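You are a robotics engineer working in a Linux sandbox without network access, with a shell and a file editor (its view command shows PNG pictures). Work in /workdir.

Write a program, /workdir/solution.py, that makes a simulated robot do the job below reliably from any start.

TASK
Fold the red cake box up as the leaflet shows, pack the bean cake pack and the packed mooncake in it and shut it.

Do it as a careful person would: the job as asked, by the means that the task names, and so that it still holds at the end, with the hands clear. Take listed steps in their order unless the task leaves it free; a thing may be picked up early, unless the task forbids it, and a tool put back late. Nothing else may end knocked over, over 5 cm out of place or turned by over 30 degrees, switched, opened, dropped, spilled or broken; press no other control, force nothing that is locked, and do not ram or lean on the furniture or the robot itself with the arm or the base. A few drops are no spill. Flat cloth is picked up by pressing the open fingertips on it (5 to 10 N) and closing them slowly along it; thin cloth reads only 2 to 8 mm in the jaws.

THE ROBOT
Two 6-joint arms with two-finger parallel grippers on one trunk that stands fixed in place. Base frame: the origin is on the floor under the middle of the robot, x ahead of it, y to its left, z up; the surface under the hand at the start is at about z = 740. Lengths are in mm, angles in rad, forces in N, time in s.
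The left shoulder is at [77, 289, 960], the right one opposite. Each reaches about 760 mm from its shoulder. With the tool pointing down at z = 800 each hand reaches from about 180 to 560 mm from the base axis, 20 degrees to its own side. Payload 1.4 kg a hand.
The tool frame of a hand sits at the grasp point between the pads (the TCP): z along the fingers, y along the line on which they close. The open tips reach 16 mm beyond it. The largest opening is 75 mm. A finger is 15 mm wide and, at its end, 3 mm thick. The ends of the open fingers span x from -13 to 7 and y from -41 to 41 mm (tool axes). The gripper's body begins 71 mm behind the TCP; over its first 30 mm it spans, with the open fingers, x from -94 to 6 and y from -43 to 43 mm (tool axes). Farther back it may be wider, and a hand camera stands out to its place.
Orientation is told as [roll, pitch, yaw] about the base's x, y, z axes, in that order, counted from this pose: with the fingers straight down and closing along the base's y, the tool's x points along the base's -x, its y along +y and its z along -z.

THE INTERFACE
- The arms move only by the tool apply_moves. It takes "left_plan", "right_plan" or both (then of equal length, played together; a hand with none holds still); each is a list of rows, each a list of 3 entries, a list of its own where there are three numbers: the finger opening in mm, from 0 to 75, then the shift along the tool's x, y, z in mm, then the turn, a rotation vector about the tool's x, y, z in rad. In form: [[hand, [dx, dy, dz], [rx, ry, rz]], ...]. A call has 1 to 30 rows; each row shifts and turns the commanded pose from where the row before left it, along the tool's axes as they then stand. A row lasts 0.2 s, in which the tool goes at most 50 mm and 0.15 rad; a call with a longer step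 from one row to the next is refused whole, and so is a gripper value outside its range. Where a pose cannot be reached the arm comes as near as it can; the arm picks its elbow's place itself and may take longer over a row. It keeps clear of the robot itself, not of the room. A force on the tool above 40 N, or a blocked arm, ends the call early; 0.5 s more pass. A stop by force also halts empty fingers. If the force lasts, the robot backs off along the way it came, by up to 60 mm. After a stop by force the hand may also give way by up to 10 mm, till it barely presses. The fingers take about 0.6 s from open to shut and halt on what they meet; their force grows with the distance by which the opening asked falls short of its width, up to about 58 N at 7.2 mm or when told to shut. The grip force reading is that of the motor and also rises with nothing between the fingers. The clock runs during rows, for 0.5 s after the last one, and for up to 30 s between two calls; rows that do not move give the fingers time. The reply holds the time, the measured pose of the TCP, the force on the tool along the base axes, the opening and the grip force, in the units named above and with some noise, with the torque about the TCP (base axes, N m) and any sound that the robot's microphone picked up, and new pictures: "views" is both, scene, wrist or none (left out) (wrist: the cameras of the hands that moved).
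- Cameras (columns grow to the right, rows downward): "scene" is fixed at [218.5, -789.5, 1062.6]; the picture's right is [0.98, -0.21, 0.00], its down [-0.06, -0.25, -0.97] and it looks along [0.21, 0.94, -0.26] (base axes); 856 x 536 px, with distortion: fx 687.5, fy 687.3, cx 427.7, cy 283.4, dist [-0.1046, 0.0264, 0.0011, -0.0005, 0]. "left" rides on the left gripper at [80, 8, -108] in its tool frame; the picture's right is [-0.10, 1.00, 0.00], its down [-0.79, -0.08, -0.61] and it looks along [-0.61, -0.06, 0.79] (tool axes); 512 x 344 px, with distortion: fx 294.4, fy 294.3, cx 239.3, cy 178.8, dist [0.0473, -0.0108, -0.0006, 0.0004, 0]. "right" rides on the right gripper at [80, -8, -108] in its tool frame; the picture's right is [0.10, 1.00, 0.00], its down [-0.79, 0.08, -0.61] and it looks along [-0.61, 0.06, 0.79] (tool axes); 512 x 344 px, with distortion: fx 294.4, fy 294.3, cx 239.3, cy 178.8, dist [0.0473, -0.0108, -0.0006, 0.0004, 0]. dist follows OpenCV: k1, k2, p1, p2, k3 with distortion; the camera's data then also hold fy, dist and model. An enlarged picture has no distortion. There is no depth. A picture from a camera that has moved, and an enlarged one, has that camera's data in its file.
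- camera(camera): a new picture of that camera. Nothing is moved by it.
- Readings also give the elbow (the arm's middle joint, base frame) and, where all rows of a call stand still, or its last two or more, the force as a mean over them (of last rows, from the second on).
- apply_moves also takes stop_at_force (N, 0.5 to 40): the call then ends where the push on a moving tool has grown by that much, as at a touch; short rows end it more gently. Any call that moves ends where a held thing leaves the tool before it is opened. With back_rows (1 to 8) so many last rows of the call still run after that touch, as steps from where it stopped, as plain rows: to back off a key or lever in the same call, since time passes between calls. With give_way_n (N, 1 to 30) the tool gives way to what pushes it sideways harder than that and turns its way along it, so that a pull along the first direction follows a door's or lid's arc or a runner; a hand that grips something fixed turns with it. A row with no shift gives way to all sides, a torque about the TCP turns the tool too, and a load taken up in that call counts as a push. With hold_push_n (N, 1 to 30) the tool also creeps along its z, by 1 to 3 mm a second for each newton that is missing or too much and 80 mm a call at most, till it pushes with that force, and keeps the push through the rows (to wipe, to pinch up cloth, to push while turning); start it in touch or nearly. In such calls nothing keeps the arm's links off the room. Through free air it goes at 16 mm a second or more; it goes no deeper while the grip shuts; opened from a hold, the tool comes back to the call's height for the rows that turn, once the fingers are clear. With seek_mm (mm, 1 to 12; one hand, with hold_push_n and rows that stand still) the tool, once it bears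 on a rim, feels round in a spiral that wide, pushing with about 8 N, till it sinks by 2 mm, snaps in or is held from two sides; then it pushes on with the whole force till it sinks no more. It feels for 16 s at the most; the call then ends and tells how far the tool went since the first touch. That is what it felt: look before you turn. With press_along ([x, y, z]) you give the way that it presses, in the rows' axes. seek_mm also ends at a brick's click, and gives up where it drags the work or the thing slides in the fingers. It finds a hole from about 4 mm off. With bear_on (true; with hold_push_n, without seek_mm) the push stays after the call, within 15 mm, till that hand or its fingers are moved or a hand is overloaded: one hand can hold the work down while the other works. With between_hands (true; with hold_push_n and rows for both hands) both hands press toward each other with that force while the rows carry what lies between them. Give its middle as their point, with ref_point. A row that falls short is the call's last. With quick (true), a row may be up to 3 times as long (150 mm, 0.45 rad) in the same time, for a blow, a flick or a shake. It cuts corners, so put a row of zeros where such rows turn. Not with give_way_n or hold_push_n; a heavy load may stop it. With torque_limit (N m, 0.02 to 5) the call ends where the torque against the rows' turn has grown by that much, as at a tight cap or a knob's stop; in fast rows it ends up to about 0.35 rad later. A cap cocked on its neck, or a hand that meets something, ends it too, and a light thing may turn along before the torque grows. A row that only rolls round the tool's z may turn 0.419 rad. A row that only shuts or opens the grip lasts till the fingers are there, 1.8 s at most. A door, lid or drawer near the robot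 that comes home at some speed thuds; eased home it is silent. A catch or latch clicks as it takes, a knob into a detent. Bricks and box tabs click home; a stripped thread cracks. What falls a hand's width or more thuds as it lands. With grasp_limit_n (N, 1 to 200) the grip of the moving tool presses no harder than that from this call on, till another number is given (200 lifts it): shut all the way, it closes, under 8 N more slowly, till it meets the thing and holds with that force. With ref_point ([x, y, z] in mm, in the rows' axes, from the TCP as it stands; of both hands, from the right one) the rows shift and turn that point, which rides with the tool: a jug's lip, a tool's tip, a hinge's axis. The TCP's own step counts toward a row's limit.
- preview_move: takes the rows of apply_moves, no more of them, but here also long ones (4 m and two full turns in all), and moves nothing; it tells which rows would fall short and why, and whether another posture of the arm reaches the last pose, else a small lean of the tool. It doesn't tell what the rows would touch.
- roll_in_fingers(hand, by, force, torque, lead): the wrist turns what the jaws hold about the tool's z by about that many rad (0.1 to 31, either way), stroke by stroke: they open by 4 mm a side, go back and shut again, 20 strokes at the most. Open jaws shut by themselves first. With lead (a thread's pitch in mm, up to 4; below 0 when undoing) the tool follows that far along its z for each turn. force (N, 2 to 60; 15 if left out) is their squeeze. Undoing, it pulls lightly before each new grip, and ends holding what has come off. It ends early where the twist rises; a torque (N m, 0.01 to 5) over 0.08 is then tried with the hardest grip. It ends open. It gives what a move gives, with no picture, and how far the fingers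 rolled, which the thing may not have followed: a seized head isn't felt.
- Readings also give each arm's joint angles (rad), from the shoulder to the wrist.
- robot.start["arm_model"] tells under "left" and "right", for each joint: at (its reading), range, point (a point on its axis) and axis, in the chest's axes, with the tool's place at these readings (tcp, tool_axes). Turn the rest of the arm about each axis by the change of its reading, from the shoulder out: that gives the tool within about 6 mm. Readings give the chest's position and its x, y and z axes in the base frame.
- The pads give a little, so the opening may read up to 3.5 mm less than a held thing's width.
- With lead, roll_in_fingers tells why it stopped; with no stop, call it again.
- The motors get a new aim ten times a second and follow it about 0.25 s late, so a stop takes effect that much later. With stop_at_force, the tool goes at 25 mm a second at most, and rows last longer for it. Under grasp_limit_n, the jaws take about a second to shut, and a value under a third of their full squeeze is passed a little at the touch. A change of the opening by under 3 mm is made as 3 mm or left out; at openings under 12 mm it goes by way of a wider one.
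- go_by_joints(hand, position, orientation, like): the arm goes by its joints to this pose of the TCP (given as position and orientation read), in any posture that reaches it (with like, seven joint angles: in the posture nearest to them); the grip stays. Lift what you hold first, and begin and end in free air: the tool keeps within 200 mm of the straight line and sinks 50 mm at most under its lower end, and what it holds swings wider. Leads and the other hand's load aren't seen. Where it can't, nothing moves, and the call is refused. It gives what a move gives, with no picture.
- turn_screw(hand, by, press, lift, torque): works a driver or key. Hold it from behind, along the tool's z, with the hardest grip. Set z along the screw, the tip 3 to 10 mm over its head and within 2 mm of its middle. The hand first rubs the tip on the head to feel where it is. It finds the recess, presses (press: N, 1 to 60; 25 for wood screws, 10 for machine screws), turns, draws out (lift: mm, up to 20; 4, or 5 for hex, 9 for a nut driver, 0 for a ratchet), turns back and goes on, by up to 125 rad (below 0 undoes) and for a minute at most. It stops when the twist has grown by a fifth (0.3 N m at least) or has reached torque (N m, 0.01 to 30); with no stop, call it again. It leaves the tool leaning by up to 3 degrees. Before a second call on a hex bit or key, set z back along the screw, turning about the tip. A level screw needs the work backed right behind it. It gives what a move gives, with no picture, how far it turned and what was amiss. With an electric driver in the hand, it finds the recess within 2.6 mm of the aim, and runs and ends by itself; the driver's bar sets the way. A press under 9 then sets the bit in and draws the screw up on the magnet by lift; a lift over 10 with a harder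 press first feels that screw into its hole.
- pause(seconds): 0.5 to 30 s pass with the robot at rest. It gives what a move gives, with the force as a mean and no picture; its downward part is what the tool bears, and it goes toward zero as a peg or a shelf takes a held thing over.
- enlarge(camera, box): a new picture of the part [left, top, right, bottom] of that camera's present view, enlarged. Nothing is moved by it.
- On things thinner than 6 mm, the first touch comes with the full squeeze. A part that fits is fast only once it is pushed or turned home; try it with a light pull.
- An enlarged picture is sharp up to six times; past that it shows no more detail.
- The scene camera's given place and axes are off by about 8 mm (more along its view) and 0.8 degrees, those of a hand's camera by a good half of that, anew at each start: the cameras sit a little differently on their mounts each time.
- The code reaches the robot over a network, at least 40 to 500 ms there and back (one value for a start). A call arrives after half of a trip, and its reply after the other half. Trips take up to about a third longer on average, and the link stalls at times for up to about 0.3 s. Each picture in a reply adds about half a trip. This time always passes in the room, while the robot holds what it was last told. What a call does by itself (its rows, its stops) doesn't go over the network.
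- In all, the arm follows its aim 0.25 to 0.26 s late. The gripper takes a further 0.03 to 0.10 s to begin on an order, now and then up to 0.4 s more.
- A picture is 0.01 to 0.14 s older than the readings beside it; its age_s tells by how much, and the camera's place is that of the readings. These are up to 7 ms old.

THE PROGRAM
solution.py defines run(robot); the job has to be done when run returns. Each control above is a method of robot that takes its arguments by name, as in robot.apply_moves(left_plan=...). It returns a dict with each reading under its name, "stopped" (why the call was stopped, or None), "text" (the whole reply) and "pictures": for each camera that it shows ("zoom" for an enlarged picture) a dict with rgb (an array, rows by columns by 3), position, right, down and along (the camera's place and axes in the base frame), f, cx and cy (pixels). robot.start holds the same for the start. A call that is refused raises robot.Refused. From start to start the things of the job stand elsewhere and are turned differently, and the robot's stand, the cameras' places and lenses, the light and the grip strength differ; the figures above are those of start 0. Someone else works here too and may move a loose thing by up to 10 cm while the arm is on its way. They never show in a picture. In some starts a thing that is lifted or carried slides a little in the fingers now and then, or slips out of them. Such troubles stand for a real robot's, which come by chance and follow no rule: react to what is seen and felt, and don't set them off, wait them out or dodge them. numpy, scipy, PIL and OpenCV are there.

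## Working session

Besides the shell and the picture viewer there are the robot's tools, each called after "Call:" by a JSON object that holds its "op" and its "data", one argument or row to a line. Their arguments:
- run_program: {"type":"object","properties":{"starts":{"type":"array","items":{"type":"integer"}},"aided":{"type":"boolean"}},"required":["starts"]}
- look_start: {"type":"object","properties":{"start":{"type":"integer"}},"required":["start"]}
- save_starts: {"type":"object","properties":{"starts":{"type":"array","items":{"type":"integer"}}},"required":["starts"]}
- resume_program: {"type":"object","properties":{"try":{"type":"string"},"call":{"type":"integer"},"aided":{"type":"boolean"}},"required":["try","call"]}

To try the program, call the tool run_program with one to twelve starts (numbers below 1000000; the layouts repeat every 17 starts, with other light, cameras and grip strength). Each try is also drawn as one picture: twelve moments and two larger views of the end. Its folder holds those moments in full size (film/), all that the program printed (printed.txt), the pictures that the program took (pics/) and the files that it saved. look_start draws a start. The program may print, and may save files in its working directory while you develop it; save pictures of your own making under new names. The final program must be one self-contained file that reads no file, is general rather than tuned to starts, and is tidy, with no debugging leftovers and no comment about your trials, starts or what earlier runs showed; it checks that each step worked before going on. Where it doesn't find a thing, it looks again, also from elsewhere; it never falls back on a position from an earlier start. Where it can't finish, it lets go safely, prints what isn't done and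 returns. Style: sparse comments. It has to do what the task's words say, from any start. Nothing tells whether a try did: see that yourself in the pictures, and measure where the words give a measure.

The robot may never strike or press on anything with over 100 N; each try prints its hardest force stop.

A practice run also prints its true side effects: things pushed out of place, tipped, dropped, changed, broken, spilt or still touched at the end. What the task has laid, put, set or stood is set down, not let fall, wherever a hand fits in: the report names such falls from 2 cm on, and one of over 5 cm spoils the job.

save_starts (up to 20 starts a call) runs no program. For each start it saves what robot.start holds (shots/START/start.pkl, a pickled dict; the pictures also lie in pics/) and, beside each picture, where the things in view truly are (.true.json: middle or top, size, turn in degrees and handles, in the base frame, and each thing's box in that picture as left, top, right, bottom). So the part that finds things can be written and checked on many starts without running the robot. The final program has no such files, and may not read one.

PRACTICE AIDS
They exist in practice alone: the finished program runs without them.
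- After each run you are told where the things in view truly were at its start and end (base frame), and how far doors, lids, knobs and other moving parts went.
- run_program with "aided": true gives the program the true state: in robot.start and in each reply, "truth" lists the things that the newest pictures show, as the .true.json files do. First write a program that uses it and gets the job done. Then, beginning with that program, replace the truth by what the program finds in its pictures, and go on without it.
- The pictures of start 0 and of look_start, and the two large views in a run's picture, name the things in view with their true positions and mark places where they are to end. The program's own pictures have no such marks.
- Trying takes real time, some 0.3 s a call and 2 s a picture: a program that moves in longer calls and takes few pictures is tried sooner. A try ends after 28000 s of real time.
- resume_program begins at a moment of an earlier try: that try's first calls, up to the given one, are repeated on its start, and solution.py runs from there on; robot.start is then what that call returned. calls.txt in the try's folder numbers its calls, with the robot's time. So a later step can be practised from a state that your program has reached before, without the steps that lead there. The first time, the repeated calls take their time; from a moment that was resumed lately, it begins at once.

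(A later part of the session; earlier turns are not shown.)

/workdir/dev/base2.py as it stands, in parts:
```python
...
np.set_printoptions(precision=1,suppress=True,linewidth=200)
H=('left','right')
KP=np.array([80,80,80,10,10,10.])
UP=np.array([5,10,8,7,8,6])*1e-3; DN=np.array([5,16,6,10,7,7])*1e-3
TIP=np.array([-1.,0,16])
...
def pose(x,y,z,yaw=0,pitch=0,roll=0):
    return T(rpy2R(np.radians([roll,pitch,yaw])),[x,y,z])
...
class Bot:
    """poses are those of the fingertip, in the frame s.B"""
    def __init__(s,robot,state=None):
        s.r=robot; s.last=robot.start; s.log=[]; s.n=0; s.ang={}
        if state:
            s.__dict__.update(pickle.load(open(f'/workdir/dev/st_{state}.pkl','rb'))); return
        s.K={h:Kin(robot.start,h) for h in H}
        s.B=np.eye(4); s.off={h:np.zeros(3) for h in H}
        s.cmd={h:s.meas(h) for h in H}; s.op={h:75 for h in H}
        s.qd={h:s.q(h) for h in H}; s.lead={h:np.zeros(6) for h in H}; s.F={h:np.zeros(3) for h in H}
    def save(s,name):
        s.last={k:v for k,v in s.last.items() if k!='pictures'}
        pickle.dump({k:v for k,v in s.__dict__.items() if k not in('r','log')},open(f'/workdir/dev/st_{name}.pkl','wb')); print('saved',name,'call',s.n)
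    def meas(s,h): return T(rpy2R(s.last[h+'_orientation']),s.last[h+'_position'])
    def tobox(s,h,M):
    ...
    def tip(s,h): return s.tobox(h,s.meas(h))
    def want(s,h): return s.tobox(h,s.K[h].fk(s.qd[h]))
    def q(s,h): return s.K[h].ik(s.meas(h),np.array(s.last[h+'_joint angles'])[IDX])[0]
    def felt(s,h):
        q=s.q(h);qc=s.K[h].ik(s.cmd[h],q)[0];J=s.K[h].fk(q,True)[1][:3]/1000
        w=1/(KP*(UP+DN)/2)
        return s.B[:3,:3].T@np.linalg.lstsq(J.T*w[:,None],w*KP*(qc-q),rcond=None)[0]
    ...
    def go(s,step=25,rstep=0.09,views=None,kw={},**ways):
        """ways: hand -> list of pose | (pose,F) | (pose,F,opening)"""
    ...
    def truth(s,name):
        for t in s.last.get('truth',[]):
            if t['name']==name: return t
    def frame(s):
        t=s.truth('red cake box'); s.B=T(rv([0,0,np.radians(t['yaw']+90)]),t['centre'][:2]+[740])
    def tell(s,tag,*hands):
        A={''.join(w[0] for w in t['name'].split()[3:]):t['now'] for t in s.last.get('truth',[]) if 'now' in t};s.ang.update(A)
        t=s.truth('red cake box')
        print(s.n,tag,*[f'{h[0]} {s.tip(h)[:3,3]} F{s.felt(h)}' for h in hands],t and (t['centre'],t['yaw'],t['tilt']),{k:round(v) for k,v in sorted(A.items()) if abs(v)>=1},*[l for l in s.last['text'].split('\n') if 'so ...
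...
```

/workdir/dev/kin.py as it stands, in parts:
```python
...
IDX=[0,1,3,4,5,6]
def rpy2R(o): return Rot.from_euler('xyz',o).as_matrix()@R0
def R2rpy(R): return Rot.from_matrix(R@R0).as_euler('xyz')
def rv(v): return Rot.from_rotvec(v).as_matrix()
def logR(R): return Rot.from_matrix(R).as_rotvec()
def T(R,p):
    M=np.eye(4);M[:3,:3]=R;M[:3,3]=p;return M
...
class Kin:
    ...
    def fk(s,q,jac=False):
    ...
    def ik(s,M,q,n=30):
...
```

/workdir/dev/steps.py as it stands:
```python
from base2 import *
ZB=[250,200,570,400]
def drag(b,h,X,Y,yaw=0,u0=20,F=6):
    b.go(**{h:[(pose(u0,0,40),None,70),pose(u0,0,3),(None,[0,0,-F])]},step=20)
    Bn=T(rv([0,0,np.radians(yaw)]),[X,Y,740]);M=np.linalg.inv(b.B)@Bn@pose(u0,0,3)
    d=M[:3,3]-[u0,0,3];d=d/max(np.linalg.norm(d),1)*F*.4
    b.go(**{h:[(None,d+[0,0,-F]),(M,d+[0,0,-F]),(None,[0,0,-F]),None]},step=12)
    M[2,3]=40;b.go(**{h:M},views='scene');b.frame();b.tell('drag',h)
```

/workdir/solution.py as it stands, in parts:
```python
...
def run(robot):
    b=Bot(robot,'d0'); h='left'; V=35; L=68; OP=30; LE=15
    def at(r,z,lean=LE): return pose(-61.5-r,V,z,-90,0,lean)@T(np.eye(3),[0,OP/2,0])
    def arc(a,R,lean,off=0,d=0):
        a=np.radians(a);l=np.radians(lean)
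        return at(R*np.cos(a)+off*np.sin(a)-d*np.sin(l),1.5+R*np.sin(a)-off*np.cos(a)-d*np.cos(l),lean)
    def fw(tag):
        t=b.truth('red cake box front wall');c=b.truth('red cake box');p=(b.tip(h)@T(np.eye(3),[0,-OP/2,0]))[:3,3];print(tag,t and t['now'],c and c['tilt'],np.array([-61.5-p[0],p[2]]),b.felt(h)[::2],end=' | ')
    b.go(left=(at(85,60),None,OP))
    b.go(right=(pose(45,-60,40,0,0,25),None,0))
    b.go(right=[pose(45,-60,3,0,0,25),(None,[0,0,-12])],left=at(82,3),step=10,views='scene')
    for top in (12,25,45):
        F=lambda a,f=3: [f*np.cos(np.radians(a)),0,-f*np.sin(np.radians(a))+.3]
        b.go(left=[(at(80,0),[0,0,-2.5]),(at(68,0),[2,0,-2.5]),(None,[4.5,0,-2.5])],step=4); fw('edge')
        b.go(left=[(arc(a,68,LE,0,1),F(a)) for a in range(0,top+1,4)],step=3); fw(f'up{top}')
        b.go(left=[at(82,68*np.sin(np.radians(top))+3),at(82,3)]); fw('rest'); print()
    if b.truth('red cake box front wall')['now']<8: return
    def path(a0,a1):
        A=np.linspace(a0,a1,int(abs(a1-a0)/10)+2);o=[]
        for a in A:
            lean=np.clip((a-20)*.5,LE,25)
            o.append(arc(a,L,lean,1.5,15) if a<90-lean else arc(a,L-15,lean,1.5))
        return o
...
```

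```bash
cd /workdir; cat > /tmp/c.py <<'E'
import sys; sys.path.insert(0,'/workdir/dev')
from base2 import *
np.set_printoptions(precision=2,suppress=True,linewidth=200)
st=pickle.load(open('shots/0/start.pkl','rb'));K=Kin(st,'left')
def show(name,M,d):
    q,e=K.ik(M@TTi,K.q0);N,J,P=K.fk(q,True)
    Jt=J[:3]+np.cross(J[3:].T,N[:3,:3]@TIP).T
    C=Jt@np.diag(1/KP)@Jt.T/1000;Km=np.linalg.inv(C);d=np.array(d,float);z=np.array([0,0,1.])
    fr=(UP+DN)/2*KP
    print(name,'e%.1f'%e,'Kdd %.2f Kzd %.2f Kzz %.2f'%(d@Km@d,z@Km@d,z@Km@z),'Cdd %.1f Czd %.1f Czz %.1f'%(d@C@d,z@C@d,z@C@z),'J4',Jt[:,3].round(),'J5',Jt[:,4].round())
for l in (15,0,-10,-20): show(f'front {l}',pose(250,35,740,-90,0,l),[1,0,0])
for l in (15,0,-10,-20): show(f'side {l}',pose(360,228,740,0,0,-l),[0,-1,0])
for l in (15,0,-10,-20): show(f'side y90 {l}',pose(360,228,740,-90,l,0),[0,-1,0])
for l in (15,0,-10,-20): show(f'bear {l}',pose(400,140,740,0,0,-l),[0,-1,0])
E
python3 /tmp/c.py
```

```text
front 15 e0.0 Kdd 0.28 Kzd -0.23 Kzz 0.76 Cdd 5.1 Czd 1.6 Czz 1.8 J4 [-105.  226.   11.] J5 [154.  79.  61.]
front 0 e0.0 Kdd 0.19 Kzd -0.07 Kzz 0.65 Cdd 6.1 Czd 0.7 Czz 1.6 J4 [-135.  218.   37.] J5 [155.  96.  23.]
front -10 e0.0 Kdd 0.17 Kzd 0.00 Kzz 0.57 Cdd 6.4 Czd -0.1 Czz 1.8 J4 [-148.  205.   61.] J5 [149. 108.  -1.]
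front -20 e0.0 Kdd 0.18 Kzd 0.06 Kzz 0.48 Cdd 6.4 Czd -0.8 Czz 2.2 J4 [-154.  188.   89.] J5 [139. 120. -20.]
side 15 e0.0 Kdd 0.26 Kzd -0.15 Kzz 0.71 Cdd 4.4 Czd 1.0 Czz 1.6 J4 [-249.   18.   38.] J5 [ 14. 175. -50.]
side 0 e0.0 Kdd 0.21 Kzd -0.03 Kzz 0.70 Cdd 4.9 Czd 0.3 Czz 1.5 J4 [-251.   53.   42.] J5 [ 37. 178.  -9.]
side -10 e0.0 Kdd 0.21 Kzd 0.05 Kzz 0.65 Cdd 5.1 Czd -0.3 Czz 1.6 J4 [-243.   73.   54.] J5 [ 53. 174.  18.]
side -20 e0.0 Kdd 0.23 Kzd 0.10 Kzz 0.58 Cdd 5.1 Czd -0.9 Czz 1.9 J4 [-228.   89.   72.] J5 [ 70. 164.  42.]
side y90 15 e0.0 Kdd 0.27 Kzd 0.18 Kzz 0.64 Cdd 5.1 Czd -1.0 Czz 2.0 J4 [-210.  113.   51.] J5 [ 88. 144.  78.]
side y90 0 e0.0 Kdd 0.21 Kzd 0.09 Kzz 0.82 Cdd 5.3 Czd -0.2 Czz 1.5 J4 [-239.   92.   15.] J5 [ 65. 170.  40.]
side y90 -10 e0.0 Kdd 0.21 Kzd -0.01 Kzz 0.93 Cdd 5.1 Czd 0.3 Czz 1.4 J4 [-252.   69.   -1.] J5 [ 49. 180.  10.]
side y90 -20 e0.0 Kdd 0.23 Kzd -0.12 Kzz 0.98 Cdd 4.8 Czd 0.7 Czz 1.4 J4 [-256.   43.   -8.] J5 [ 32. 183. -22.]
bear 15 e0.0 Kdd 0.24 Kzd -0.14 Kzz 0.53 Cdd 5.1 Czd 1.4 Czz 2.3 J4 [-240.   71.   22.] J5 [ 53. 165. -57.]
bear 0 e0.0 Kdd 0.18 Kzd -0.04 Kzz 0.50 Cdd 5.8 Czd 0.6 Czz 2.1 J4 [-236.   99.   40.] J5 [ 70. 168. -17.]
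bear -10 e0.0 Kdd 0.17 Kzd 0.01 Kzz 0.45 Cdd 6.1 Czd -0.1 Czz 2.2 J4 [-227.  113.   58.] J5 [ 83. 164.   9.]
bear -20 e0.0 Kdd 0.18 Kzd 0.05 Kzz 0.40 Cdd 6.1 Czd -0.7 Czz 2.6 J4 [-211.  123.   82.] J5 [ 96. 154.  32.]
```

```bash
cd /workdir; python3 - <<'E'
s=open('solution.py').read()
s=s.replace("OP=30; LE=15","OP=0; LE=0")
s=s.replace("at(r,z,lean=LE): return pose(-61.5-r,V,z,-90,0,lean)@T(np.eye(3),[0,OP/2,0])","at(r,z,lean=LE): return pose(-61.5-r,V,z,-90,0,lean)@T(np.eye(3),[0,-3,0])")
s=s.replace("[0,-OP/2,0]))","[0,3,0]))")
s=s.replace("b.go(left=[(at(80,0),[0,0,-2.5]),(at(68,0),[2,0,-2.5]),(None,[4.5,0,-2.5])],step=4); fw('edge')",
"b.go(left=[(at(78,2),[0,0,-2])],step=4); fw('down'); z0=b.tip(h)[2,3]\n        b.go(left=[(at(68,z0),[2,0,-1.5]),(None,[7,0,-1.5]),(None,[4,0,-1.5])],step=4); fw('edge')")
s=s.replace("f=3:","f=4:").replace("(arc(a,68,LE,0,1),F(a))","(arc(a,68,LE,0,1.5-z0),F(a))")
s=s.replace("arc(a,L,lean,1.5,15) if a<90-lean else arc(a,L-15,lean,1.5)","arc(a,L+3,lean,1.5,15) if a<90-lean else arc(a,L-15,lean,1.5)").replace("(a-20)*.5,LE,25","(a+10)*.5,LE,25")
open('solution.py','w').write(s)
E
```

```text
(no output)
```

Call:
{"op": "resume_program", "data": {
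  "try": "015_start0",
  "call": 3,
  "aided": true
}}

```text
start 0: the program ran to its end; ended at 47 s after 15 calls; force stops 0; side effects: gift is still touched; picture: runs/017_start0/film.png
truly, at the start (base frame, mm): red cake box middle [356.0, 134.0, 741.0], turned -89.0 degrees; bean cake pack middle [359.0, -225.0, 750.0], turned 109.0 degrees; red cake box inside top [360.0, 134.0, 743.0], turned -89.0 degrees; packed mooncake middle [267.0, -178.0, 751.0], turned 124.0 degrees; red cake box front wall middle [261.0, 132.0, 741.0], turned to 0.0 degrees (shut 90.0, open 0.0); red cake box right outer wall middle [359.0, 11.0, 741.0], turned to 0.0 degrees (shut 90.0, open 0.0); red cake box right front ear middle [264.0, 19.0, 741.0], turned to -0.0 degrees (shut 90.0, open 0.0); red cake box right wall top middle [360.0, -26.0, 741.0], turned to 0.0 degrees (shut 90.0, open 0.0); red cake box back wall middle [452.0, 136.0, 741.0], turned to -0.0 degrees (shut 90.0, open 0.0); red cake box left front ear middle [260.0, 244.0, 741.0], turned to -0.0 degrees (shut 90.0, open 0.0); red cake box right back ear middle [453.0, 23.0, 741.0], turned to 0.0 degrees (shut 90.0, open 0.0); red cake box left outer wall middle [354.0, 256.0, 741.0], turned to 0.0 degrees (shut 90.0, open 0.0); red cake box right inner wall middle [360.0, -63.0, 741.0], turned to 0.0 degrees (shut 90.0, open 0.0); red cake box left wall top middle [353.0, 294.0, 741.0], turned to 0.0 degrees (shut 90.0, open 0.0); red cake box left back ear middle [448.0, 248.0, 741.0], turned to 0.0 degrees (shut 90.0, open 0.0); red cake box lid middle [546.0, 138.0, 741.0], turned to -0.0 degrees (shut 90.0, open 0.0)
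truly, at the end (base frame, mm): red cake box middle [388.0, 115.0, 741.0], turned -92.0 degrees; bean cake pack middle [359.0, -225.0, 750.0], turned 109.0 degrees; red cake box inside top [392.0, 115.0, 743.0], turned -92.0 degrees; packed mooncake middle [267.0, -178.0, 751.0], turned 124.0 degrees; red cake box right back ear middle [478.0, -2.0, 742.0], turned to 0.0 degrees (shut 90.0, open 0.0); red cake box front wall middle [293.0, 119.0, 742.0], turned to 0.7 degrees (shut 90.0, open 0.0); red cake box right outer wall middle [383.0, -8.0, 742.0], turned to 0.0 degrees (shut 90.0, open 0.0); red cake box back wall middle [484.0, 111.0, 741.0], turned to 0.0 degrees (shut 90.0, open 0.0); red cake box right wall top middle [382.0, -45.0, 742.0], turned to -0.0 degrees (shut 90.0, open 0.0); red cake box left front ear middle [299.0, 231.0, 742.0], turned to 0.0 degrees (shut 90.0, open 0.0); red cake box right inner wall middle [380.0, -82.0, 742.0], turned to -0.0 degrees (shut 90.0, open 0.0); red cake box right front ear middle [290.0, 6.0, 742.0], turned to 0.0 degrees (shut 90.0, open 0.0); red cake box right lid wing middle [574.0, 5.0, 742.0], turned to 0.0 degrees (shut 90.0, open 0.0); red cake box lid middle [578.0, 107.0, 741.0], turned to -0.0 degrees (shut 90.0, open 0.0); red cake box left outer wall middle [393.0, 237.0, 742.0], turned to -0.0 degrees (shut 90.0, open 0.0); red cake box left back ear middle [487.0, 223.0, 742.0], turned to 0.0 degrees (shut 90.0, open 0.0)
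truly, parts that move: red cake box front wall turns from 90 (shut) to 0 (open) degrees: 0 at the start, 0 to 1 on the way, 0.7 at the end; red cake box right outer wall turns from 90 (shut) to 0 (open) degrees: 0 at the start, 0 to 0 on the way, 0 at the end; red cake box right front ear turns from 90 (shut) to 0 (open) degrees: -0 at the start, -0 to -0 on the way, 0 at the end; red cake box right wall top turns from 90 (shut) to 0 (open) degrees: 0 at the start, 0 to 0 on the way, -0 at the end; red cake box back wall turns from 90 (shut) to 0 (open) degrees: -0 at the start, -0 to -0 on the way, 0 at the end; red cake box left front ear turns from 90 (shut) to 0 (open) degrees: -0 at the start, -0 to -0 on the way, 0 at the end; red cake box right back ear turns from 90 (shut) to 0 (open) degrees: 0 at the start, 0 to 0 on the way, 0 at the end; red cake box left outer wall turns from 90 (shut) to 0 (open) degrees: 0 at the start, 0 to 0 on the way, -0 at the end
down 0.0 0 [78.9  1.1] [ 0.7 -2.4] | edge 0.6 0 [62.   2.3] [ 2.7 -0.1] | up12 0.9 0 [45.5 19.3] [0.7 2.8] | rest 0.9 0 [80.5  3.6] [-0.1 -2.1] | 
down 0.9 0 [76.1  1. ] [ 0.  -1.1] | edge 1.0 0 [58.2  2.3] [ 2.4 -0.8] | up25 0.8 0 [39.  32.4] [-0.2  3.5] | rest 0.8 0 [81.1  4.5] [-0.2 -0.9] | 
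down 0.8 0 [76.8  1.8] [ 0.  -0.5] | edge 0.5 0 [54.9  3.8] [ 2.2 -1.4] | up45 0.7 0 [29.3 51.9] [-0.5  1.9] | rest 0.7 0 [80.4  3.8] [-0.3 -2.3] |
```

```bash
cd /workdir; cat > solution.py <<'E'
import sys; sys.path.insert(0,'/workdir/dev')
from steps import *
def run(robot):
    b=Bot(robot,'d0'); h='left'; V=30; L=68
    def at(r,z,lean): return pose(-61.5-r,V,z,-90,0,lean)@T(np.eye(3),[0,Y,0])
    def P(): 
        p=(b.tip(h)@T(np.eye(3),[0,-Y,0]))[:3,3];return np.array([-61.5-p[0],p[2]])
    def A(): return b.truth('red cake box front wall')['now']
    Y=0
    b.go(left=(at(85,60,0),None,0))
    b.go(right=(pose(50,10,40,45,0,0),None,60))
    b.go(right=[pose(50,10,3,45,0,0),(None,[0,0,-14])],step=10,views='scene')
    for op,l0,l1,fd,fp in ((0,-5,-5,4,3),(0,-5,10,4,3),(75,7,7,3,3),(0,-5,10,4,1.5),(0,-5,20,4,3),(75,7,20,3,1.5)):
        Y=op/2 if op else -3
        b.go(left=[(at(76,15,l0),None,op),at(76,3,l0),(at(76,1,l0),[0,0,-fd])],step=6); z0=P()[1]; print(op,l0,l1,fd,fp,'down',P(),b.felt(h)[::2],end=' ')
        b.go(left=[(at(68,z0,l0),[3,0,-fd]),(None,[9,0,-fd])],step=4); r0=P()[0]; print('edge',P(),b.felt(h)[::2],end=' ')
        b.go(left=[(at(r0,z0,l1),[fp,0,-fd]),(None,[fp,0,0])],step=4,rstep=.05); print('set',P(),b.felt(h)[::2],A())
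        for z in (1,2,3,4,5):
            b.go(left=(at(r0,z0+z,l1),[fp,0,0]),step=1); print('   ',P(),b.felt(h)[::2],A(),end='')
            if A()>3: break
        b.go(left=[at(80,z0+z,l1),at(80,15,l0)]); c=b.truth('red cake box'); print(' rest',A(),c['centre'],c['yaw'])
    b.go(left=pose(-30,120,130,-90))
    b.go(left=pose(-30,120,130,-90),right=[None,pose(50,10,90,45)])
    b.go(left=(pose(60,60,110,-90),None,20),right=pose(70,-150,130,90,0,0)); 
    r=robot.camera(camera='right'); Image.fromarray(r['pictures']['right']['rgb']).save('s_a.png')
E
```

```text
(no output)
```

Call:
{"op": "resume_program", "data": {
  "try": "015_start0",
  "call": 3,
  "aided": true
}}

```text
start 0: the program crashed; ended at 13 s after 1 calls; force stops 0; side effects: none; picture: runs/018_start0/film.png
truly, at the start (base frame, mm): red cake box middle [356.0, 134.0, 741.0], turned -89.0 degrees; bean cake pack middle [359.0, -225.0, 750.0], turned 109.0 degrees; red cake box inside top [360.0, 134.0, 743.0], turned -89.0 degrees; packed mooncake middle [267.0, -178.0, 751.0], turned 124.0 degrees; red cake box front wall middle [261.0, 132.0, 741.0], turned to 0.0 degrees (shut 90.0, open 0.0); red cake box right outer wall middle [359.0, 11.0, 741.0], turned to 0.0 degrees (shut 90.0, open 0.0); red cake box right front ear middle [264.0, 19.0, 741.0], turned to -0.0 degrees (shut 90.0, open 0.0); red cake box right wall top middle [360.0, -26.0, 741.0], turned to 0.0 degrees (shut 90.0, open 0.0); red cake box back wall middle [452.0, 136.0, 741.0], turned to -0.0 degrees (shut 90.0, open 0.0); red cake box left front ear middle [260.0, 244.0, 741.0], turned to -0.0 degrees (shut 90.0, open 0.0); red cake box right back ear middle [453.0, 23.0, 741.0],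 turned to 0.0 degrees (shut 90.0, open 0.0); red cake box left outer wall middle [354.0, 256.0, 741.0], turned to 0.0 degrees (shut 90.0, open 0.0); red cake box right inner wall middle [360.0, -63.0, 741.0], turned to 0.0 degrees (shut 90.0, open 0.0); red cake box left wall top middle [353.0, 294.0, 741.0], turned to 0.0 degrees (shut 90.0, open 0.0); red cake box left back ear middle [448.0, 248.0, 741.0], turned to 0.0 degrees (shut 90.0, open 0.0); red cake box lid middle [546.0, 138.0, 741.0], turned to -0.0 degrees (shut 90.0, open 0.0)
truly, at the end (base frame, mm): red cake box middle [379.0, 110.0, 741.0], turned -87.0 degrees; bean cake pack middle [359.0, -225.0, 750.0], turned 109.0 degrees; red cake box inside top [383.0, 110.0, 743.0], turned -87.0 degrees; packed mooncake middle [267.0, -178.0, 751.0], turned 124.0 degrees; red cake box front wall middle [284.0, 104.0, 742.0], turned to 0.0 degrees (shut 90.0, open 0.0); red cake box left front ear middle [278.0, 216.0, 742.0], turned to 0.0 degrees (shut 90.0, open 0.0); red cake box right front ear middle [291.0, -8.0, 742.0], turned to 0.0 degrees (shut 90.0, open 0.0); red cake box left outer wall middle [371.0, 232.0, 742.0], turned to 0.0 degrees (shut 90.0, open 0.0); red cake box left wall top middle [369.0, 269.0, 742.0], turned to -0.0 degrees (shut 90.0, open 0.0); red cake box left inner wall middle [367.0, 306.0, 742.0], turned to -0.0 degrees (shut 90.0, open 0.0); red cake box right outer wall middle [386.0, -13.0, 742.0], turned to 0.0 degrees (shut 90.0, open 0.0); red cake box back wall middle [474.0, 116.0, 741.0], turned to -0.0 degrees (shut 90.0, open 0.0); red cake box left back ear middle [466.0, 228.0, 742.0], turned to 0.0 degrees (shut 90.0, open 0.0); red cake box right wall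 top middle [388.0, -50.0, 742.0], turned to 0.0 degrees (shut 90.0, open 0.0); red cake box right inner wall middle [391.0, -87.0, 742.0], turned to 0.0 degrees (shut 90.0, open 0.0); red cake box right back ear middle [479.0, 3.0, 742.0], turned to 0.0 degrees (shut 90.0, open 0.0)
truly, parts that move: red cake box front wall turns from 90 (shut) to 0 (open) degrees: 0 at the start, 0 to 0 on the way, 0 at the end; red cake box right outer wall turns from 90 (shut) to 0 (open) degrees: 0 at the start, 0 to 0 on the way, 0 at the end; red cake box right front ear turns from 90 (shut) to 0 (open) degrees: -0 at the start, -0 to -0 on the way, 0 at the end; red cake box right wall top turns from 90 (shut) to 0 (open) degrees: 0 at the start, 0 to 0 on the way, 0 at the end; red cake box back wall turns from 90 (shut) to 0 (open) degrees: -0 at the start, -0 to -0 on the way, -0 at the end; red cake box left front ear turns from 90 (shut) to 0 (open) degrees: -0 at the start, -0 to -0 on the way, 0 at the end; red cake box right back ear turns from 90 (shut) to 0 (open) degrees: 0 at the start, 0 to 0 on the way, 0 at the end; red cake box left outer wall turns from 90 (shut) to 0 (open) degrees: 0 at the start, 0 to 0 on the way, 0 at the end
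Traceback (most recent call last):
  File "solution.py", line 11, in run
    b.go(right=(pose(50,10,40,45,0,0),None,60))
    ~~~~^^^^^^^^^^^^^^^^^^^^^^^^^^^^^^^^^^^^^^^
  File "/workdir/dev/base2.py", line 80, in go
    return s.run(paths,views,**kw)
           ~~~~~^^^^^^^^^^^^^^^^^^
  File "/workdir/dev/base2.py", line 44, in run
    if e>1 or (qn<K.rng[:,0]).any() or (qn>K.rng[:,1]).any(): raise Short(f'{h} ik {e:.1f} {np.round(qn*100)} at {M[:3,3]}')
                                                              ^^^^^^^^^^^^^^^^^^^^^^^^^^^^^^^^^^^^^^^^^^^^^^^^^^^^^^^^^^^^^^
base2.Short: right ik 11.7 [ 79. 119.  48. 146. 157.  18.] at [ 13.8 -57.1  97.7]
```

```bash
cd /workdir; cat > dev/mock.py <<'E'
"""python3 dev/mock.py START [state]: kinematic dry run of solution.py with a crude body / hand-hand check"""
import sys,os,pickle,json,glob,runpy,traceback; sys.path.insert(0,'/workdir/dev')
from kin import *
import base2
def handpts(op):
    P=[((80,0,-108),25),((45,0,-95),10)]
    for y in (-1,1):
        for x in (0,-44,-88): P+=[((x,y*37,-77),7),((x,y*37,-96),7)]
        P+=[((0,y*(op/2+2),14),3),((0,y*(op/2+6),-25),8),((-40,y*(op/2+6),-25),8)]
    P+=[((-44,0,-130),32),((-44,0,-180),32)]
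    return np.array([p for p,r in P],float),np.array([r for p,r in P],float)
class Mock:
    class Refused(Exception): pass
    def __init__(s,n,state):
        s.start=pickle.load(open(f'/workdir/shots/{n}/start.pkl','rb'));s.K={h:Kin(s.start,h) for h in base2.H}
        tr={}
        for f in glob.glob(f'/workdir/shots/{n}/pics/*.true.json'):
            j=json.load(open(f))
            for t in (j if isinstance(j,list) else j.get('things',j)): tr[t['name']]=t
        s.start['truth']=list(tr.values());s.L=dict(s.start)
        s.cmd={h:T(rpy2R(s.L[h+'_orientation']),s.L[h+'_position']) for h in base2.H}
        if state:
            d=pickle.load(open(f'/workdir/dev/st_{state}.pkl','rb'));s.L={**s.L,**d['last']};s.cmd=d['cmd'];s.start=s.L
        s.op={h:s.L[h+'_opening'] for h in base2.H};s.n=0;s.t=0
    def apply_moves(s,left_plan=None,right_plan=None,**kw):
        s.n+=1;warn={}
        for i in range(len(left_plan or right_plan)):
            s.t+=.2
            for h,p in (('left',left_plan),('right',right_plan)):
                if p:
                    assert np.linalg.norm(p[i][1])<=50 and np.linalg.norm(p[i][2])<=.15,('row too long',h,p[i])
                    s.cmd[h]=s.cmd[h]@T(rv(p[i][2]),p[i][1]);s.op[h]=p[i][0]
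            W={}
            for h in base2.H:
                P,r=handpts(s.op[h]);P=P@s.cmd[h][:3,:3].T+s.cmd[h][:3,3];W[h]=P,r
                d=(np.hypot(np.maximum(P[:,0]-166,0),np.maximum(P[:,2]-835,0))-r).min()
                if d<3: warn[h+' body']=min(d,warn.get(h+' body',9))
            d=(np.linalg.norm(W['left'][0][:,None]-W['right'][0],axis=2)-W['left'][1][:,None]-W['right'][1]).min()
            if d<30: warn['hands']=min(d,warn.get('hands',99))
        s.L=dict(s.L,stopped=None,text='');s.t+=.5
        for h in base2.H:
            q,e=s.K[h].ik(s.cmd[h],np.array(s.L[h+'_joint angles'])[IDX]);j=np.zeros(7);j[IDX]=q
            if e>1: warn[h+' cmd reach']=e
            s.L.update({h+'_position':s.cmd[h][:3,3].tolist(),h+'_orientation':R2rpy(s.cmd[h][:3,:3]).tolist(),h+'_joint angles':j.tolist(),h+'_opening':s.op[h]})
        if warn: print('!! call',s.n,[f'{os.path.basename(f.filename)}:{f.lineno}' for f in traceback.extract_stack() if 'solution' in f.filename or 'steps' in f.filename],{k:round(v) for k,v in warn.items()},file=sys.stderr)
        return s.L
    def pause(s,seconds): return s.L
    def camera(s,camera): return dict(s.L,pictures={camera:{'rgb':np.zeros((9,9,3),np.uint8)}})
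    def enlarge(s,camera,box): return {'pictures':{'zoom':{'rgb':np.zeros((9,9,3),np.uint8)}}}
os.makedirs('/tmp/mock',exist_ok=True);os.chdir('/tmp/mock');base2.MOCK=True
m=Mock(int(sys.argv[1]),sys.argv[2] if len(sys.argv)>2 else None)
sys.stdout=open('/tmp/mock/out.txt','w')
try: runpy.run_path('/workdir/solution.py')['run'](m)
except Exception as e: print('FAIL',[f'{os.path.basename(f.filename)}:{f.lineno}' for f in traceback.extract_tb(e.__traceback__)[3:]],repr(e),file=sys.stderr)
print('calls',m.n,'time',round(m.t),file=sys.stderr)
E
python3 - <<'E'
s=open('/workdir/dev/base2.py').read()
s=s.replace("H=('left','right')","H=('left','right'); MOCK=False")
s=s.replace("    def save(s,name):\n","    def save(s,name):\n        if MOCK: return\n")
open('/workdir/dev/base2.py','w').write(s)
s=open('/workdir/dev/steps.py').read()
s=s.replace("from base2 import *","from base2 import *\nimport base2")
s=s.replace("d=d/max(np.linalg.norm(d),1)*F*.4","d=d/max(np.linalg.norm(d),1)*F*.7")
s=s.replace("    M[2,3]=40;b.go(**{h:M},views='scene');b.frame();b.tell('drag',h)","""    b.tell('dragged',h);print(M[:3,3])
    M[2,3]=40;b.go(**{h:M},views='scene');b.frame()
    if base2.MOCK: b.B=Bn
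    b.tell('drag',h)""")
open('/workdir/dev/steps.py','w').write(s)
s=open('/workdir/solution.py').read()
s=s.replace("b=Bot(robot,'d0');","b=Bot(robot); b.frame(); b.go(right=pose(-60,-300,150)); drag(b,'left',375,45); b.save('d3');")
s=s.replace("pose(50,10,40,45,0,0)","pose(50,10,40,45,-15,0)").replace("pose(50,10,3,45,0,0)","pose(50,10,3,45,-15,0)").replace("pose(50,10,90,45)","pose(50,10,90,45,-15)")
s=s.replace("right=pose(70,-150,130,90,0,0)","right=pose(70,-150,100,90,0,0)")
open('/workdir/solution.py','w').write(s)
E
python3 dev/mock.py 3
```

```text
!! call 8 ['solution.py:15'] {'hands': 29}
!! call 9 ['solution.py:16'] {'hands': 3}
!! call 10 ['solution.py:17'] {'hands': 4}
!! call 11 ['solution.py:19'] {'hands': 9}
!! call 12 ['solution.py:19'] {'hands': 9}
!! call 13 ['solution.py:19'] {'hands': 8}
!! call 14 ['solution.py:19'] {'hands': 8}
!! call 15 ['solution.py:19'] {'hands': 8}
!! call 16 ['solution.py:21'] {'hands': 11}
!! call 17 ['solution.py:15'] {'hands': 29}
!! call 18 ['solution.py:16'] {'hands': 3}
!! call 19 ['solution.py:17'] {'hands': 7}
!! call 20 ['solution.py:19'] {'hands': 16}
!! call 21 ['solution.py:19'] {'hands': 18}
!! call 22 ['solution.py:19'] {'hands': 21}
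!! call 23 ['solution.py:19'] {'hands': 22}
!! call 24 ['solution.py:19'] {'hands': 22}
!! call 25 ['solution.py:21'] {'hands': 22}
!! call 26 ['solution.py:15'] {'hands': 22}
!! call 27 ['solution.py:16'] {'hands': 1}
!! call 28 ['solution.py:17'] {'hands': -12}
!! call 29 ['solution.py:19'] {'hands': -5}
!! call 30 ['solution.py:19'] {'hands': -4}
!! call 31 ['solution.py:19'] {'hands': -4}
!! call 32 ['solution.py:19'] {'hands': -5}
!! call 33 ['solution.py:19'] {'hands': -6}
!! call 34 ['solution.py:21'] {'hands': 0}
!! call 35 ['solution.py:15'] {'hands': 29}
!! call 36 ['solution.py:16'] {'hands': 3}
!! call 37 ['solution.py:17'] {'hands': 6}
!! call 38 ['solution.py:19'] {'hands': 14}
!! call 39 ['solution.py:19'] {'hands': 15}
!! call 40 ['solution.py:19'] {'hands': 18}
!! call 41 ['solution.py:19'] {'hands': 19}
!! call 42 ['solution.py:19'] {'hands': 19}
!! call 43 ['solution.py:21'] {'hands': 22}
!! call 44 ['solution.py:15'] {'hands': 29}
!! call 45 ['solution.py:16'] {'hands': 3}
!! call 46 ['solution.py:17'] {'hands': 10}
!! call 47 ['solution.py:19'] {'hands': 17}
!! call 48 ['solution.py:19'] {'hands': 19}
!! call 49 ['solution.py:19'] {'hands': 21}
!! call 50 ['solution.py:19'] {'hands': 22}
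!! call 51 ['solution.py:19'] {'hands': 22}
!! call 52 ['solution.py:21'] {'left body': -7}
!! call 53 ['solution.py:15'] {'hands': 22}
!! call 54 ['solution.py:16'] {'hands': 1}
!! call 55 ['solution.py:17'] {'hands': -4}
!! call 56 ['solution.py:19'] {'hands': 0}
!! call 57 ['solution.py:19'] {'hands': 1}
!! call 58 ['solution.py:19'] {'hands': -1}
!! call 59 ['solution.py:19'] {'hands': -3}
!! call 60 ['solution.py:19'] {'hands': -4}
!! call 61 ['solution.py:21'] {'hands': 4}
!! call 62 ['solution.py:22'] {'hands': 29}
!! call 63 ['solution.py:23'] {'hands': 5}
!! call 64 ['solution.py:24'] {'hands': -3}
calls 64 time 112
```

```bash
cd /workdir; python3 - <<'E'
s=open('/workdir/dev/mock.py').read()
a=s.index("        if warn: print(");b_=s.index("        return s.L\n    def pause")
s=s[:a]+"""        key=' '.join(f'{os.path.basename(f.filename)[:4]}:{f.lineno}' for f in traceback.extract_stack() if 'solution' in f.filename or 'steps' in f.filename)
        for k,v in warn.items(): WARN[key,k]=min(WARN.get((key,k),999),round(v))
"""+s[b_:]
s=s.replace("class Mock:","WARN={}\nclass Mock:").replace("print('calls'","for k,v in WARN.items(): print('!!',*k,v,file=sys.stderr)\nprint('calls'")
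open('/workdir/dev/mock.py','w').write(s)
s=open('/workdir/solution.py').read()
s=s.replace("pose(50,10,40,45,-15,0)","pose(105,10,40,50,0,20)").replace("pose(50,10,3,45,-15,0)","pose(105,10,3,50,0,20)").replace("pose(50,10,90,45,-15)","pose(105,10,90,50,0,20)")
s=s.replace("pose(105,10,40,50,0,20),None,60","pose(105,10,40,50,0,20),None,60")
s=s.replace(",50,0,20)",",50,-15,0)")
s=s[:s.index("    b.go(left=pose(-30,120,130,-90))")]+"""    b.go(left=pose(-100,120,130,-90),right=[None,pose(105,10,90,50,-15,0)])
"""
s=s.replace("(75,7,20,3,1.5)","(75,7,15,3,1.5)")
open('/workdir/solution.py','w').write(s)
E
python3 dev/mock.py 3
```

```text
FAIL ['base2.py:45'] Short('right ik 12.5 [ 70. 135.  18. 135. 153. -17.] at [105.  10.  90.]')
!! solu:17 hands 0
!! solu:19 hands 0
!! solu:16 hands 29
!! solu:21 hands 29
!! solu:21 left body -7
calls 61 time 105
```

```bash
cd /workdir; sed -i 's/pose(105,10,90,50,-15,0)/pose(85,-10,50,50,-15,0)/; s/(105,10,40,50,-15,0)/(105,10,30,75,-15,0)/; s/(105,10,3,50,-15,0)/(105,10,3,75,-15,0)/; s/\[9,0,-fd\]/[8,0,-fd]/; s/at(80,z0+z,l1)/at(76,z0+z,l1)/; s/375,45/385,40/' solution.py; python3 dev/mock.py 3
```

```text
FAIL ['base2.py:45'] Short('right ik 5.8 [ 68. 142.  27. 124. 142. -62.] at [105.  10.  30.]')
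calls 5 time 15
```

```bash
cd /workdir; sed -i 's/,75,-15,0)/,70,-27,0)/g; s/50,50,-15,0/50,70,-27,0/' solution.py; python3 dev/mock.py 3
```

```text
!! solu:17 hands 5
!! solu:19 hands 3
!! solu:21 left body -3
calls 62 time 106
```

```bash
cd /workdir; sed -i 's/(0,-5,20,4,3)/(0,-5,17,4,3)/; s/V=30; L=68/V=45; L=68/' solution.py; python3 dev/mock.py 3
```

```text
!! solu:17 hands 8
!! solu:19 hands 5
!! solu:21 left body 3
calls 62 time 106
```

Call:
{"op": "run_program", "data": {
  "starts": [3],
  "aided": true
}}

```text
start 3: the program crashed; ended at 22 s after 7 calls; force stops 0; side effects: gift back is still touched; picture: runs/019_start3/film.png
truly, at the start (base frame, mm): red cake box middle [412.0, 86.0, 741.0], turned -84.0 degrees; bean cake pack middle [474.0, -263.0, 750.0], turned -105.0 degrees; red cake box inside top [416.0, 86.0, 743.0], turned -84.0 degrees; packed mooncake middle [382.0, -238.0, 751.0], turned -31.0 degrees; red cake box right inner wall middle [432.0, -110.0, 741.0], turned to 0.0 degrees (shut 90.0, open 0.0); red cake box right wall top middle [428.0, -73.0, 741.0], turned to 0.0 degrees (shut 90.0, open 0.0); red cake box right front ear middle [330.0, -36.0, 741.0], turned to -0.0 degrees (shut 90.0, open 0.0); red cake box right outer wall middle [424.0, -36.0, 741.0], turned to 0.0 degrees (shut 90.0, open 0.0); red cake box left inner wall middle [391.0, 281.0, 741.0], turned to 0.0 degrees (shut 90.0, open 0.0); red cake box left wall top middle [395.0, 245.0, 741.0], turned to 0.0 degrees (shut 90.0, open 0.0); red cake box right back ear middle [517.0, -17.0, 741.0], turned to 0.0 degrees (shut 90.0, open 0.0); red cake box left front ear middle [306.0, 188.0, 741.0], turned to -0.0 degrees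 (shut 90.0, open 0.0); red cake box front wall middle [317.0, 76.0, 741.0], turned to 0.0 degrees (shut 90.0, open 0.0); red cake box left outer wall middle [399.0, 207.0, 741.0], turned to 0.0 degrees (shut 90.0, open 0.0); red cake box back wall middle [507.0, 96.0, 741.0], turned to -0.0 degrees (shut 90.0, open 0.0); red cake box right lid wing middle [611.0, 3.0, 741.0], turned to 0.0 degrees (shut 90.0, open 0.0)
truly, at the end (base frame, mm): red cake box middle [391.0, 49.0, 742.0], turned -82.0 degrees; bean cake pack middle [474.0, -263.0, 750.0], turned -105.0 degrees; red cake box inside top [395.0, 49.0, 743.0], turned -82.0 degrees; packed mooncake middle [382.0, -238.0, 751.0], turned -31.0 degrees; red cake box back wall middle [486.0, 63.0, 741.0], turned to -0.0 degrees (shut 90.0, open 0.0); red cake box lid middle [579.0, 77.0, 741.0], turned to 0.0 degrees (shut 90.0, open 0.0); red cake box front wall middle [297.0, 35.0, 742.0], turned to 0.0 degrees (shut 90.0, open 0.0); red cake box left back ear middle [468.0, 174.0, 742.0], turned to 0.0 degrees (shut 90.0, open 0.0); red cake box left front ear middle [281.0, 146.0, 742.0], turned to 0.0 degrees (shut 90.0, open 0.0); red cake box right back ear middle [501.0, -49.0, 742.0], turned to 0.0 degrees (shut 90.0, open 0.0); red cake box left lid wing middle [564.0, 178.0, 742.0], turned to 0.0 degrees (shut 90.0, open 0.0); red cake box right lid wing middle [594.0, -25.0, 742.0], turned to 0.0 degrees (shut 90.0, open 0.0); red cake box left outer wall middle [373.0, 170.0, 742.0], turned to 0.0 degrees (shut 90.0, open 0.0); red cake box right outer wall middle [409.0, -72.0, 742.0], turned to 0.0 degrees (shut 90.0, open 0.0); red cake box tuck flap middle [668.0, 90.0, 741.0], turned to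 0.0 degrees (shut 90.0, open 0.0); red cake box right front ear middle [314.0, -76.0, 742.0], turned to 0.0 degrees (shut 90.0, open 0.0)
truly, parts that move: red cake box right inner wall turns from 90 (shut) to 0 (open) degrees: 0 at the start, 0 to 0 on the way, 0 at the end; red cake box right wall top turns from 90 (shut) to 0 (open) degrees: 0 at the start, 0 to 0 on the way, 0 at the end; red cake box right front ear turns from 90 (shut) to 0 (open) degrees: -0 at the start, -0 to -0 on the way, 0 at the end; red cake box right outer wall turns from 90 (shut) to 0 (open) degrees: 0 at the start, 0 to 0 on the way, 0 at the end; red cake box left inner wall turns from 90 (shut) to 0 (open) degrees: 0 at the start, 0 to 0 on the way, -0 at the end; red cake box left wall top turns from 90 (shut) to 0 (open) degrees: 0 at the start, 0 to 0 on the way, -0 at the end; red cake box right back ear turns from 90 (shut) to 0 (open) degrees: 0 at the start, 0 to 0 on the way, 0 at the end; red cake box left front ear turns from 90 (shut) to 0 (open) degrees: -0 at the start, -0 to -0 on the way, 0 at the end
3 dragged l [-13.1 -42.6   4.3] F[-0.2 -0.5 -0.2] ([391.0, 49.0, 741.0], -82.0, 0) {}
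[-11.8 -45.    3. ]
4 drag l [11.9 -8.3 37.3] F[ 0.1 -0.4  2.8] ([391.0, 49.0, 741.0], -82.0, 0) {}
saved d3 call 4
Traceback (most recent call last):
  File "solution.py", line 12, in run
    b.go(right=[pose(105,10,3,70,-27,0),(None,[0,0,-14])],step=10,views='scene')
    ~~~~^^^^^^^^^^^^^^^^^^^^^^^^^^^^^^^^^^^^^^^^^^^^^^^^^^^^^^^^^^^^^^^^^^^^^^^^
  File "/workdir/dev/base2.py", line 81, in go
    return s.run(paths,views,**kw)
           ~~~~~^^^^^^^^^^^^^^^^^^
  File "/workdir/dev/base2.py", line 60, in run
    if bad: raise Short(bad)
            ^^^^^^^^^^^^^^^^
base2.Short: ['right hand out of reach, approached as far as the arm can: row 7 (row 7: the arm would meet the other arm; short by 11.0 mm and 0.035 rad)']
```

```bash
cd /workdir; cp solution.py dev/exp_lift.py; cat > solution.py <<'E'
import sys,re; sys.path.insert(0,'/workdir/dev')
from base2 import *
def run(robot):
    b=Bot(robot); rng=np.random.default_rng(0); D=[]
    b.go(right=(pose(300,-300,900),None,0),left=(pose(300,330,900),None,0))
    def ok(h,M,q=None):
        K=b.K[h];q,e=K.ik(M@TTi,b.qd[h] if q is None else q,60);return q if e<.5 and (q>K.rng[:,0]+.05).all() and (q<K.rng[:,1]-.05).all() else None
    for i in range(12):
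        while True:
            M=pose(rng.uniform(300,450),rng.uniform(-120,30),rng.uniform(800,830),rng.choice([0,0,45,90,-45]),rng.uniform(-30,10),rng.uniform(-10,35))
            if ok('right',M) is not None: break
        try: b.go(right=M)
        except Short as e: print(e); b=b; b.cmd['right']=b.meas('right'); b.qd['right']=b.q('right'); continue
        for j in range(14):
            while True:
                o=(rng.choice([0,0,-45,-90,45]),rng.uniform(-30,10),rng.uniform(-35,15)); p=M[:3,3]+[rng.uniform(-200,120),0,rng.uniform(-40,60)]
                Ps=[pose(p[0],p[1]+y,p[2],*o) for y in np.linspace(260,-30,30)]
                Q=[ok('left',P) for P in Ps]
                if p[0]>240 and all(q is not None for q in Q[:24]): break
            A=b.cmd['left'];rows=[]
            for P in Ps:
                C=P@TTi;rows.append([0,(A[:3,:3].T@(C[:3,3]-A[:3,3])).tolist(),logR(A[:3,:3].T@C[:3,:3]).tolist()]);A=C
            t=robot.preview_move(left_plan=rows)['text'];m=re.search(r'\(row (\d+): the arm would meet the other arm; short by ([\d.]+)',t)
            if m: D.append((b.q('right'),Q,int(m.group(1))-1,float(m.group(2))))
    pickle.dump((b.K,D),open('coll.pkl','wb')); print(len(D))
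E
```

```text
(no output)
```

Call:
{"op": "run_program", "data": {
  "starts": [3]
}}

```text
start 3: the program ran to its end; ended at 88 s after 181 calls; force stops 0; side effects: none; picture: runs/020_start3/film.png
truly, at the start (base frame, mm): red cake box middle [412.0, 86.0, 741.0], turned -84.0 degrees; bean cake pack middle [474.0, -263.0, 750.0], turned -105.0 degrees; red cake box inside top [416.0, 86.0, 743.0], turned -84.0 degrees; packed mooncake middle [382.0, -238.0, 751.0], turned -31.0 degrees; red cake box right inner wall middle [432.0, -110.0, 741.0], turned to 0.0 degrees (shut 90.0, open 0.0); red cake box right wall top middle [428.0, -73.0, 741.0], turned to 0.0 degrees (shut 90.0, open 0.0); red cake box right front ear middle [330.0, -36.0, 741.0], turned to -0.0 degrees (shut 90.0, open 0.0); red cake box right outer wall middle [424.0, -36.0, 741.0], turned to 0.0 degrees (shut 90.0, open 0.0); red cake box left inner wall middle [391.0, 281.0, 741.0], turned to 0.0 degrees (shut 90.0, open 0.0); red cake box left wall top middle [395.0, 245.0, 741.0], turned to 0.0 degrees (shut 90.0, open 0.0); red cake box right back ear middle [517.0, -17.0, 741.0], turned to 0.0 degrees (shut 90.0, open 0.0); red cake box left front ear middle [306.0, 188.0, 741.0], turned to -0.0 degrees (shut 90.0, open 0.0); red cake box front wall middle [317.0, 76.0, 741.0], turned to 0.0 degrees (shut 90.0, open 0.0); red cake box left outer wall middle [399.0, 207.0, 741.0], turned to 0.0 degrees (shut 90.0, open 0.0); red cake box back wall middle [507.0, 96.0, 741.0], turned to -0.0 degrees (shut 90.0, open 0.0); red cake box right lid wing middle [611.0, 3.0, 741.0], turned to 0.0 degrees (shut 90.0, open 0.0)
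truly, at the end (base frame, mm): red cake box middle [412.0, 86.0, 741.0], turned -84.0 degrees; bean cake pack middle [474.0, -263.0, 750.0], turned -105.0 degrees; red cake box inside top [416.0, 86.0, 743.0], turned -84.0 degrees; packed mooncake middle [382.0, -238.0, 751.0], turned -31.0 degrees; red cake box right front ear middle [330.0, -36.0, 741.0], turned to -0.0 degrees (shut 90.0, open 0.0); red cake box front wall middle [317.0, 76.0, 741.0], turned to 0.0 degrees (shut 90.0, open 0.0); red cake box right outer wall middle [424.0, -36.0, 741.0], turned to 0.0 degrees (shut 90.0, open 0.0); red cake box right wall top middle [428.0, -73.0, 741.0], turned to 0.0 degrees (shut 90.0, open 0.0); red cake box right inner wall middle [432.0, -110.0, 741.0], turned to 0.0 degrees (shut 90.0, open 0.0); red cake box left inner wall middle [391.0, 281.0, 741.0], turned to 0.0 degrees (shut 90.0, open 0.0); red cake box left front ear middle [306.0, 188.0, 741.0], turned to -0.0 degrees (shut 90.0, open 0.0); red cake box right back ear middle [517.0, -17.0, 741.0], turned to 0.0 degrees (shut 90.0, open 0.0); red cake box left wall top middle [395.0, 245.0, 741.0], turned to 0.0 degrees (shut 90.0, open 0.0); red cake box back wall middle [507.0, 96.0, 741.0], turned to -0.0 degrees (shut 90.0, open 0.0); red cake box left outer wall middle [399.0, 207.0, 741.0], turned to 0.0 degrees (shut 90.0, open 0.0); red cake box left back ear middle [494.0, 207.0, 741.0], turned to 0.0 degrees (shut 90.0, open 0.0)
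truly, parts that move: red cake box right inner wall turns from 90 (shut) to 0 (open) degrees: 0 at the start, 0 to 0 on the way, 0 at the end; red cake box right wall top turns from 90 (shut) to 0 (open) degrees: 0 at the start, 0 to 0 on the way, 0 at the end; red cake box right front ear turns from 90 (shut) to 0 (open) degrees: -0 at the start, -0 to -0 on the way, -0 at the end; red cake box right outer wall turns from 90 (shut) to 0 (open) degrees: 0 at the start, 0 to 0 on the way, 0 at the end; red cake box left inner wall turns from 90 (shut) to 0 (open) degrees: 0 at the start, 0 to 0 on the way, 0 at the end; red cake box left wall top turns from 90 (shut) to 0 (open) degrees: 0 at the start, 0 to 0 on the way, 0 at the end; red cake box right back ear turns from 90 (shut) to 0 (open) degrees: 0 at the start, 0 to 0 on the way, 0 at the end; red cake box left front ear turns from 90 (shut) to 0 (open) degrees: -0 at the start, -0 to -0 on the way, -0 at the end
126
```

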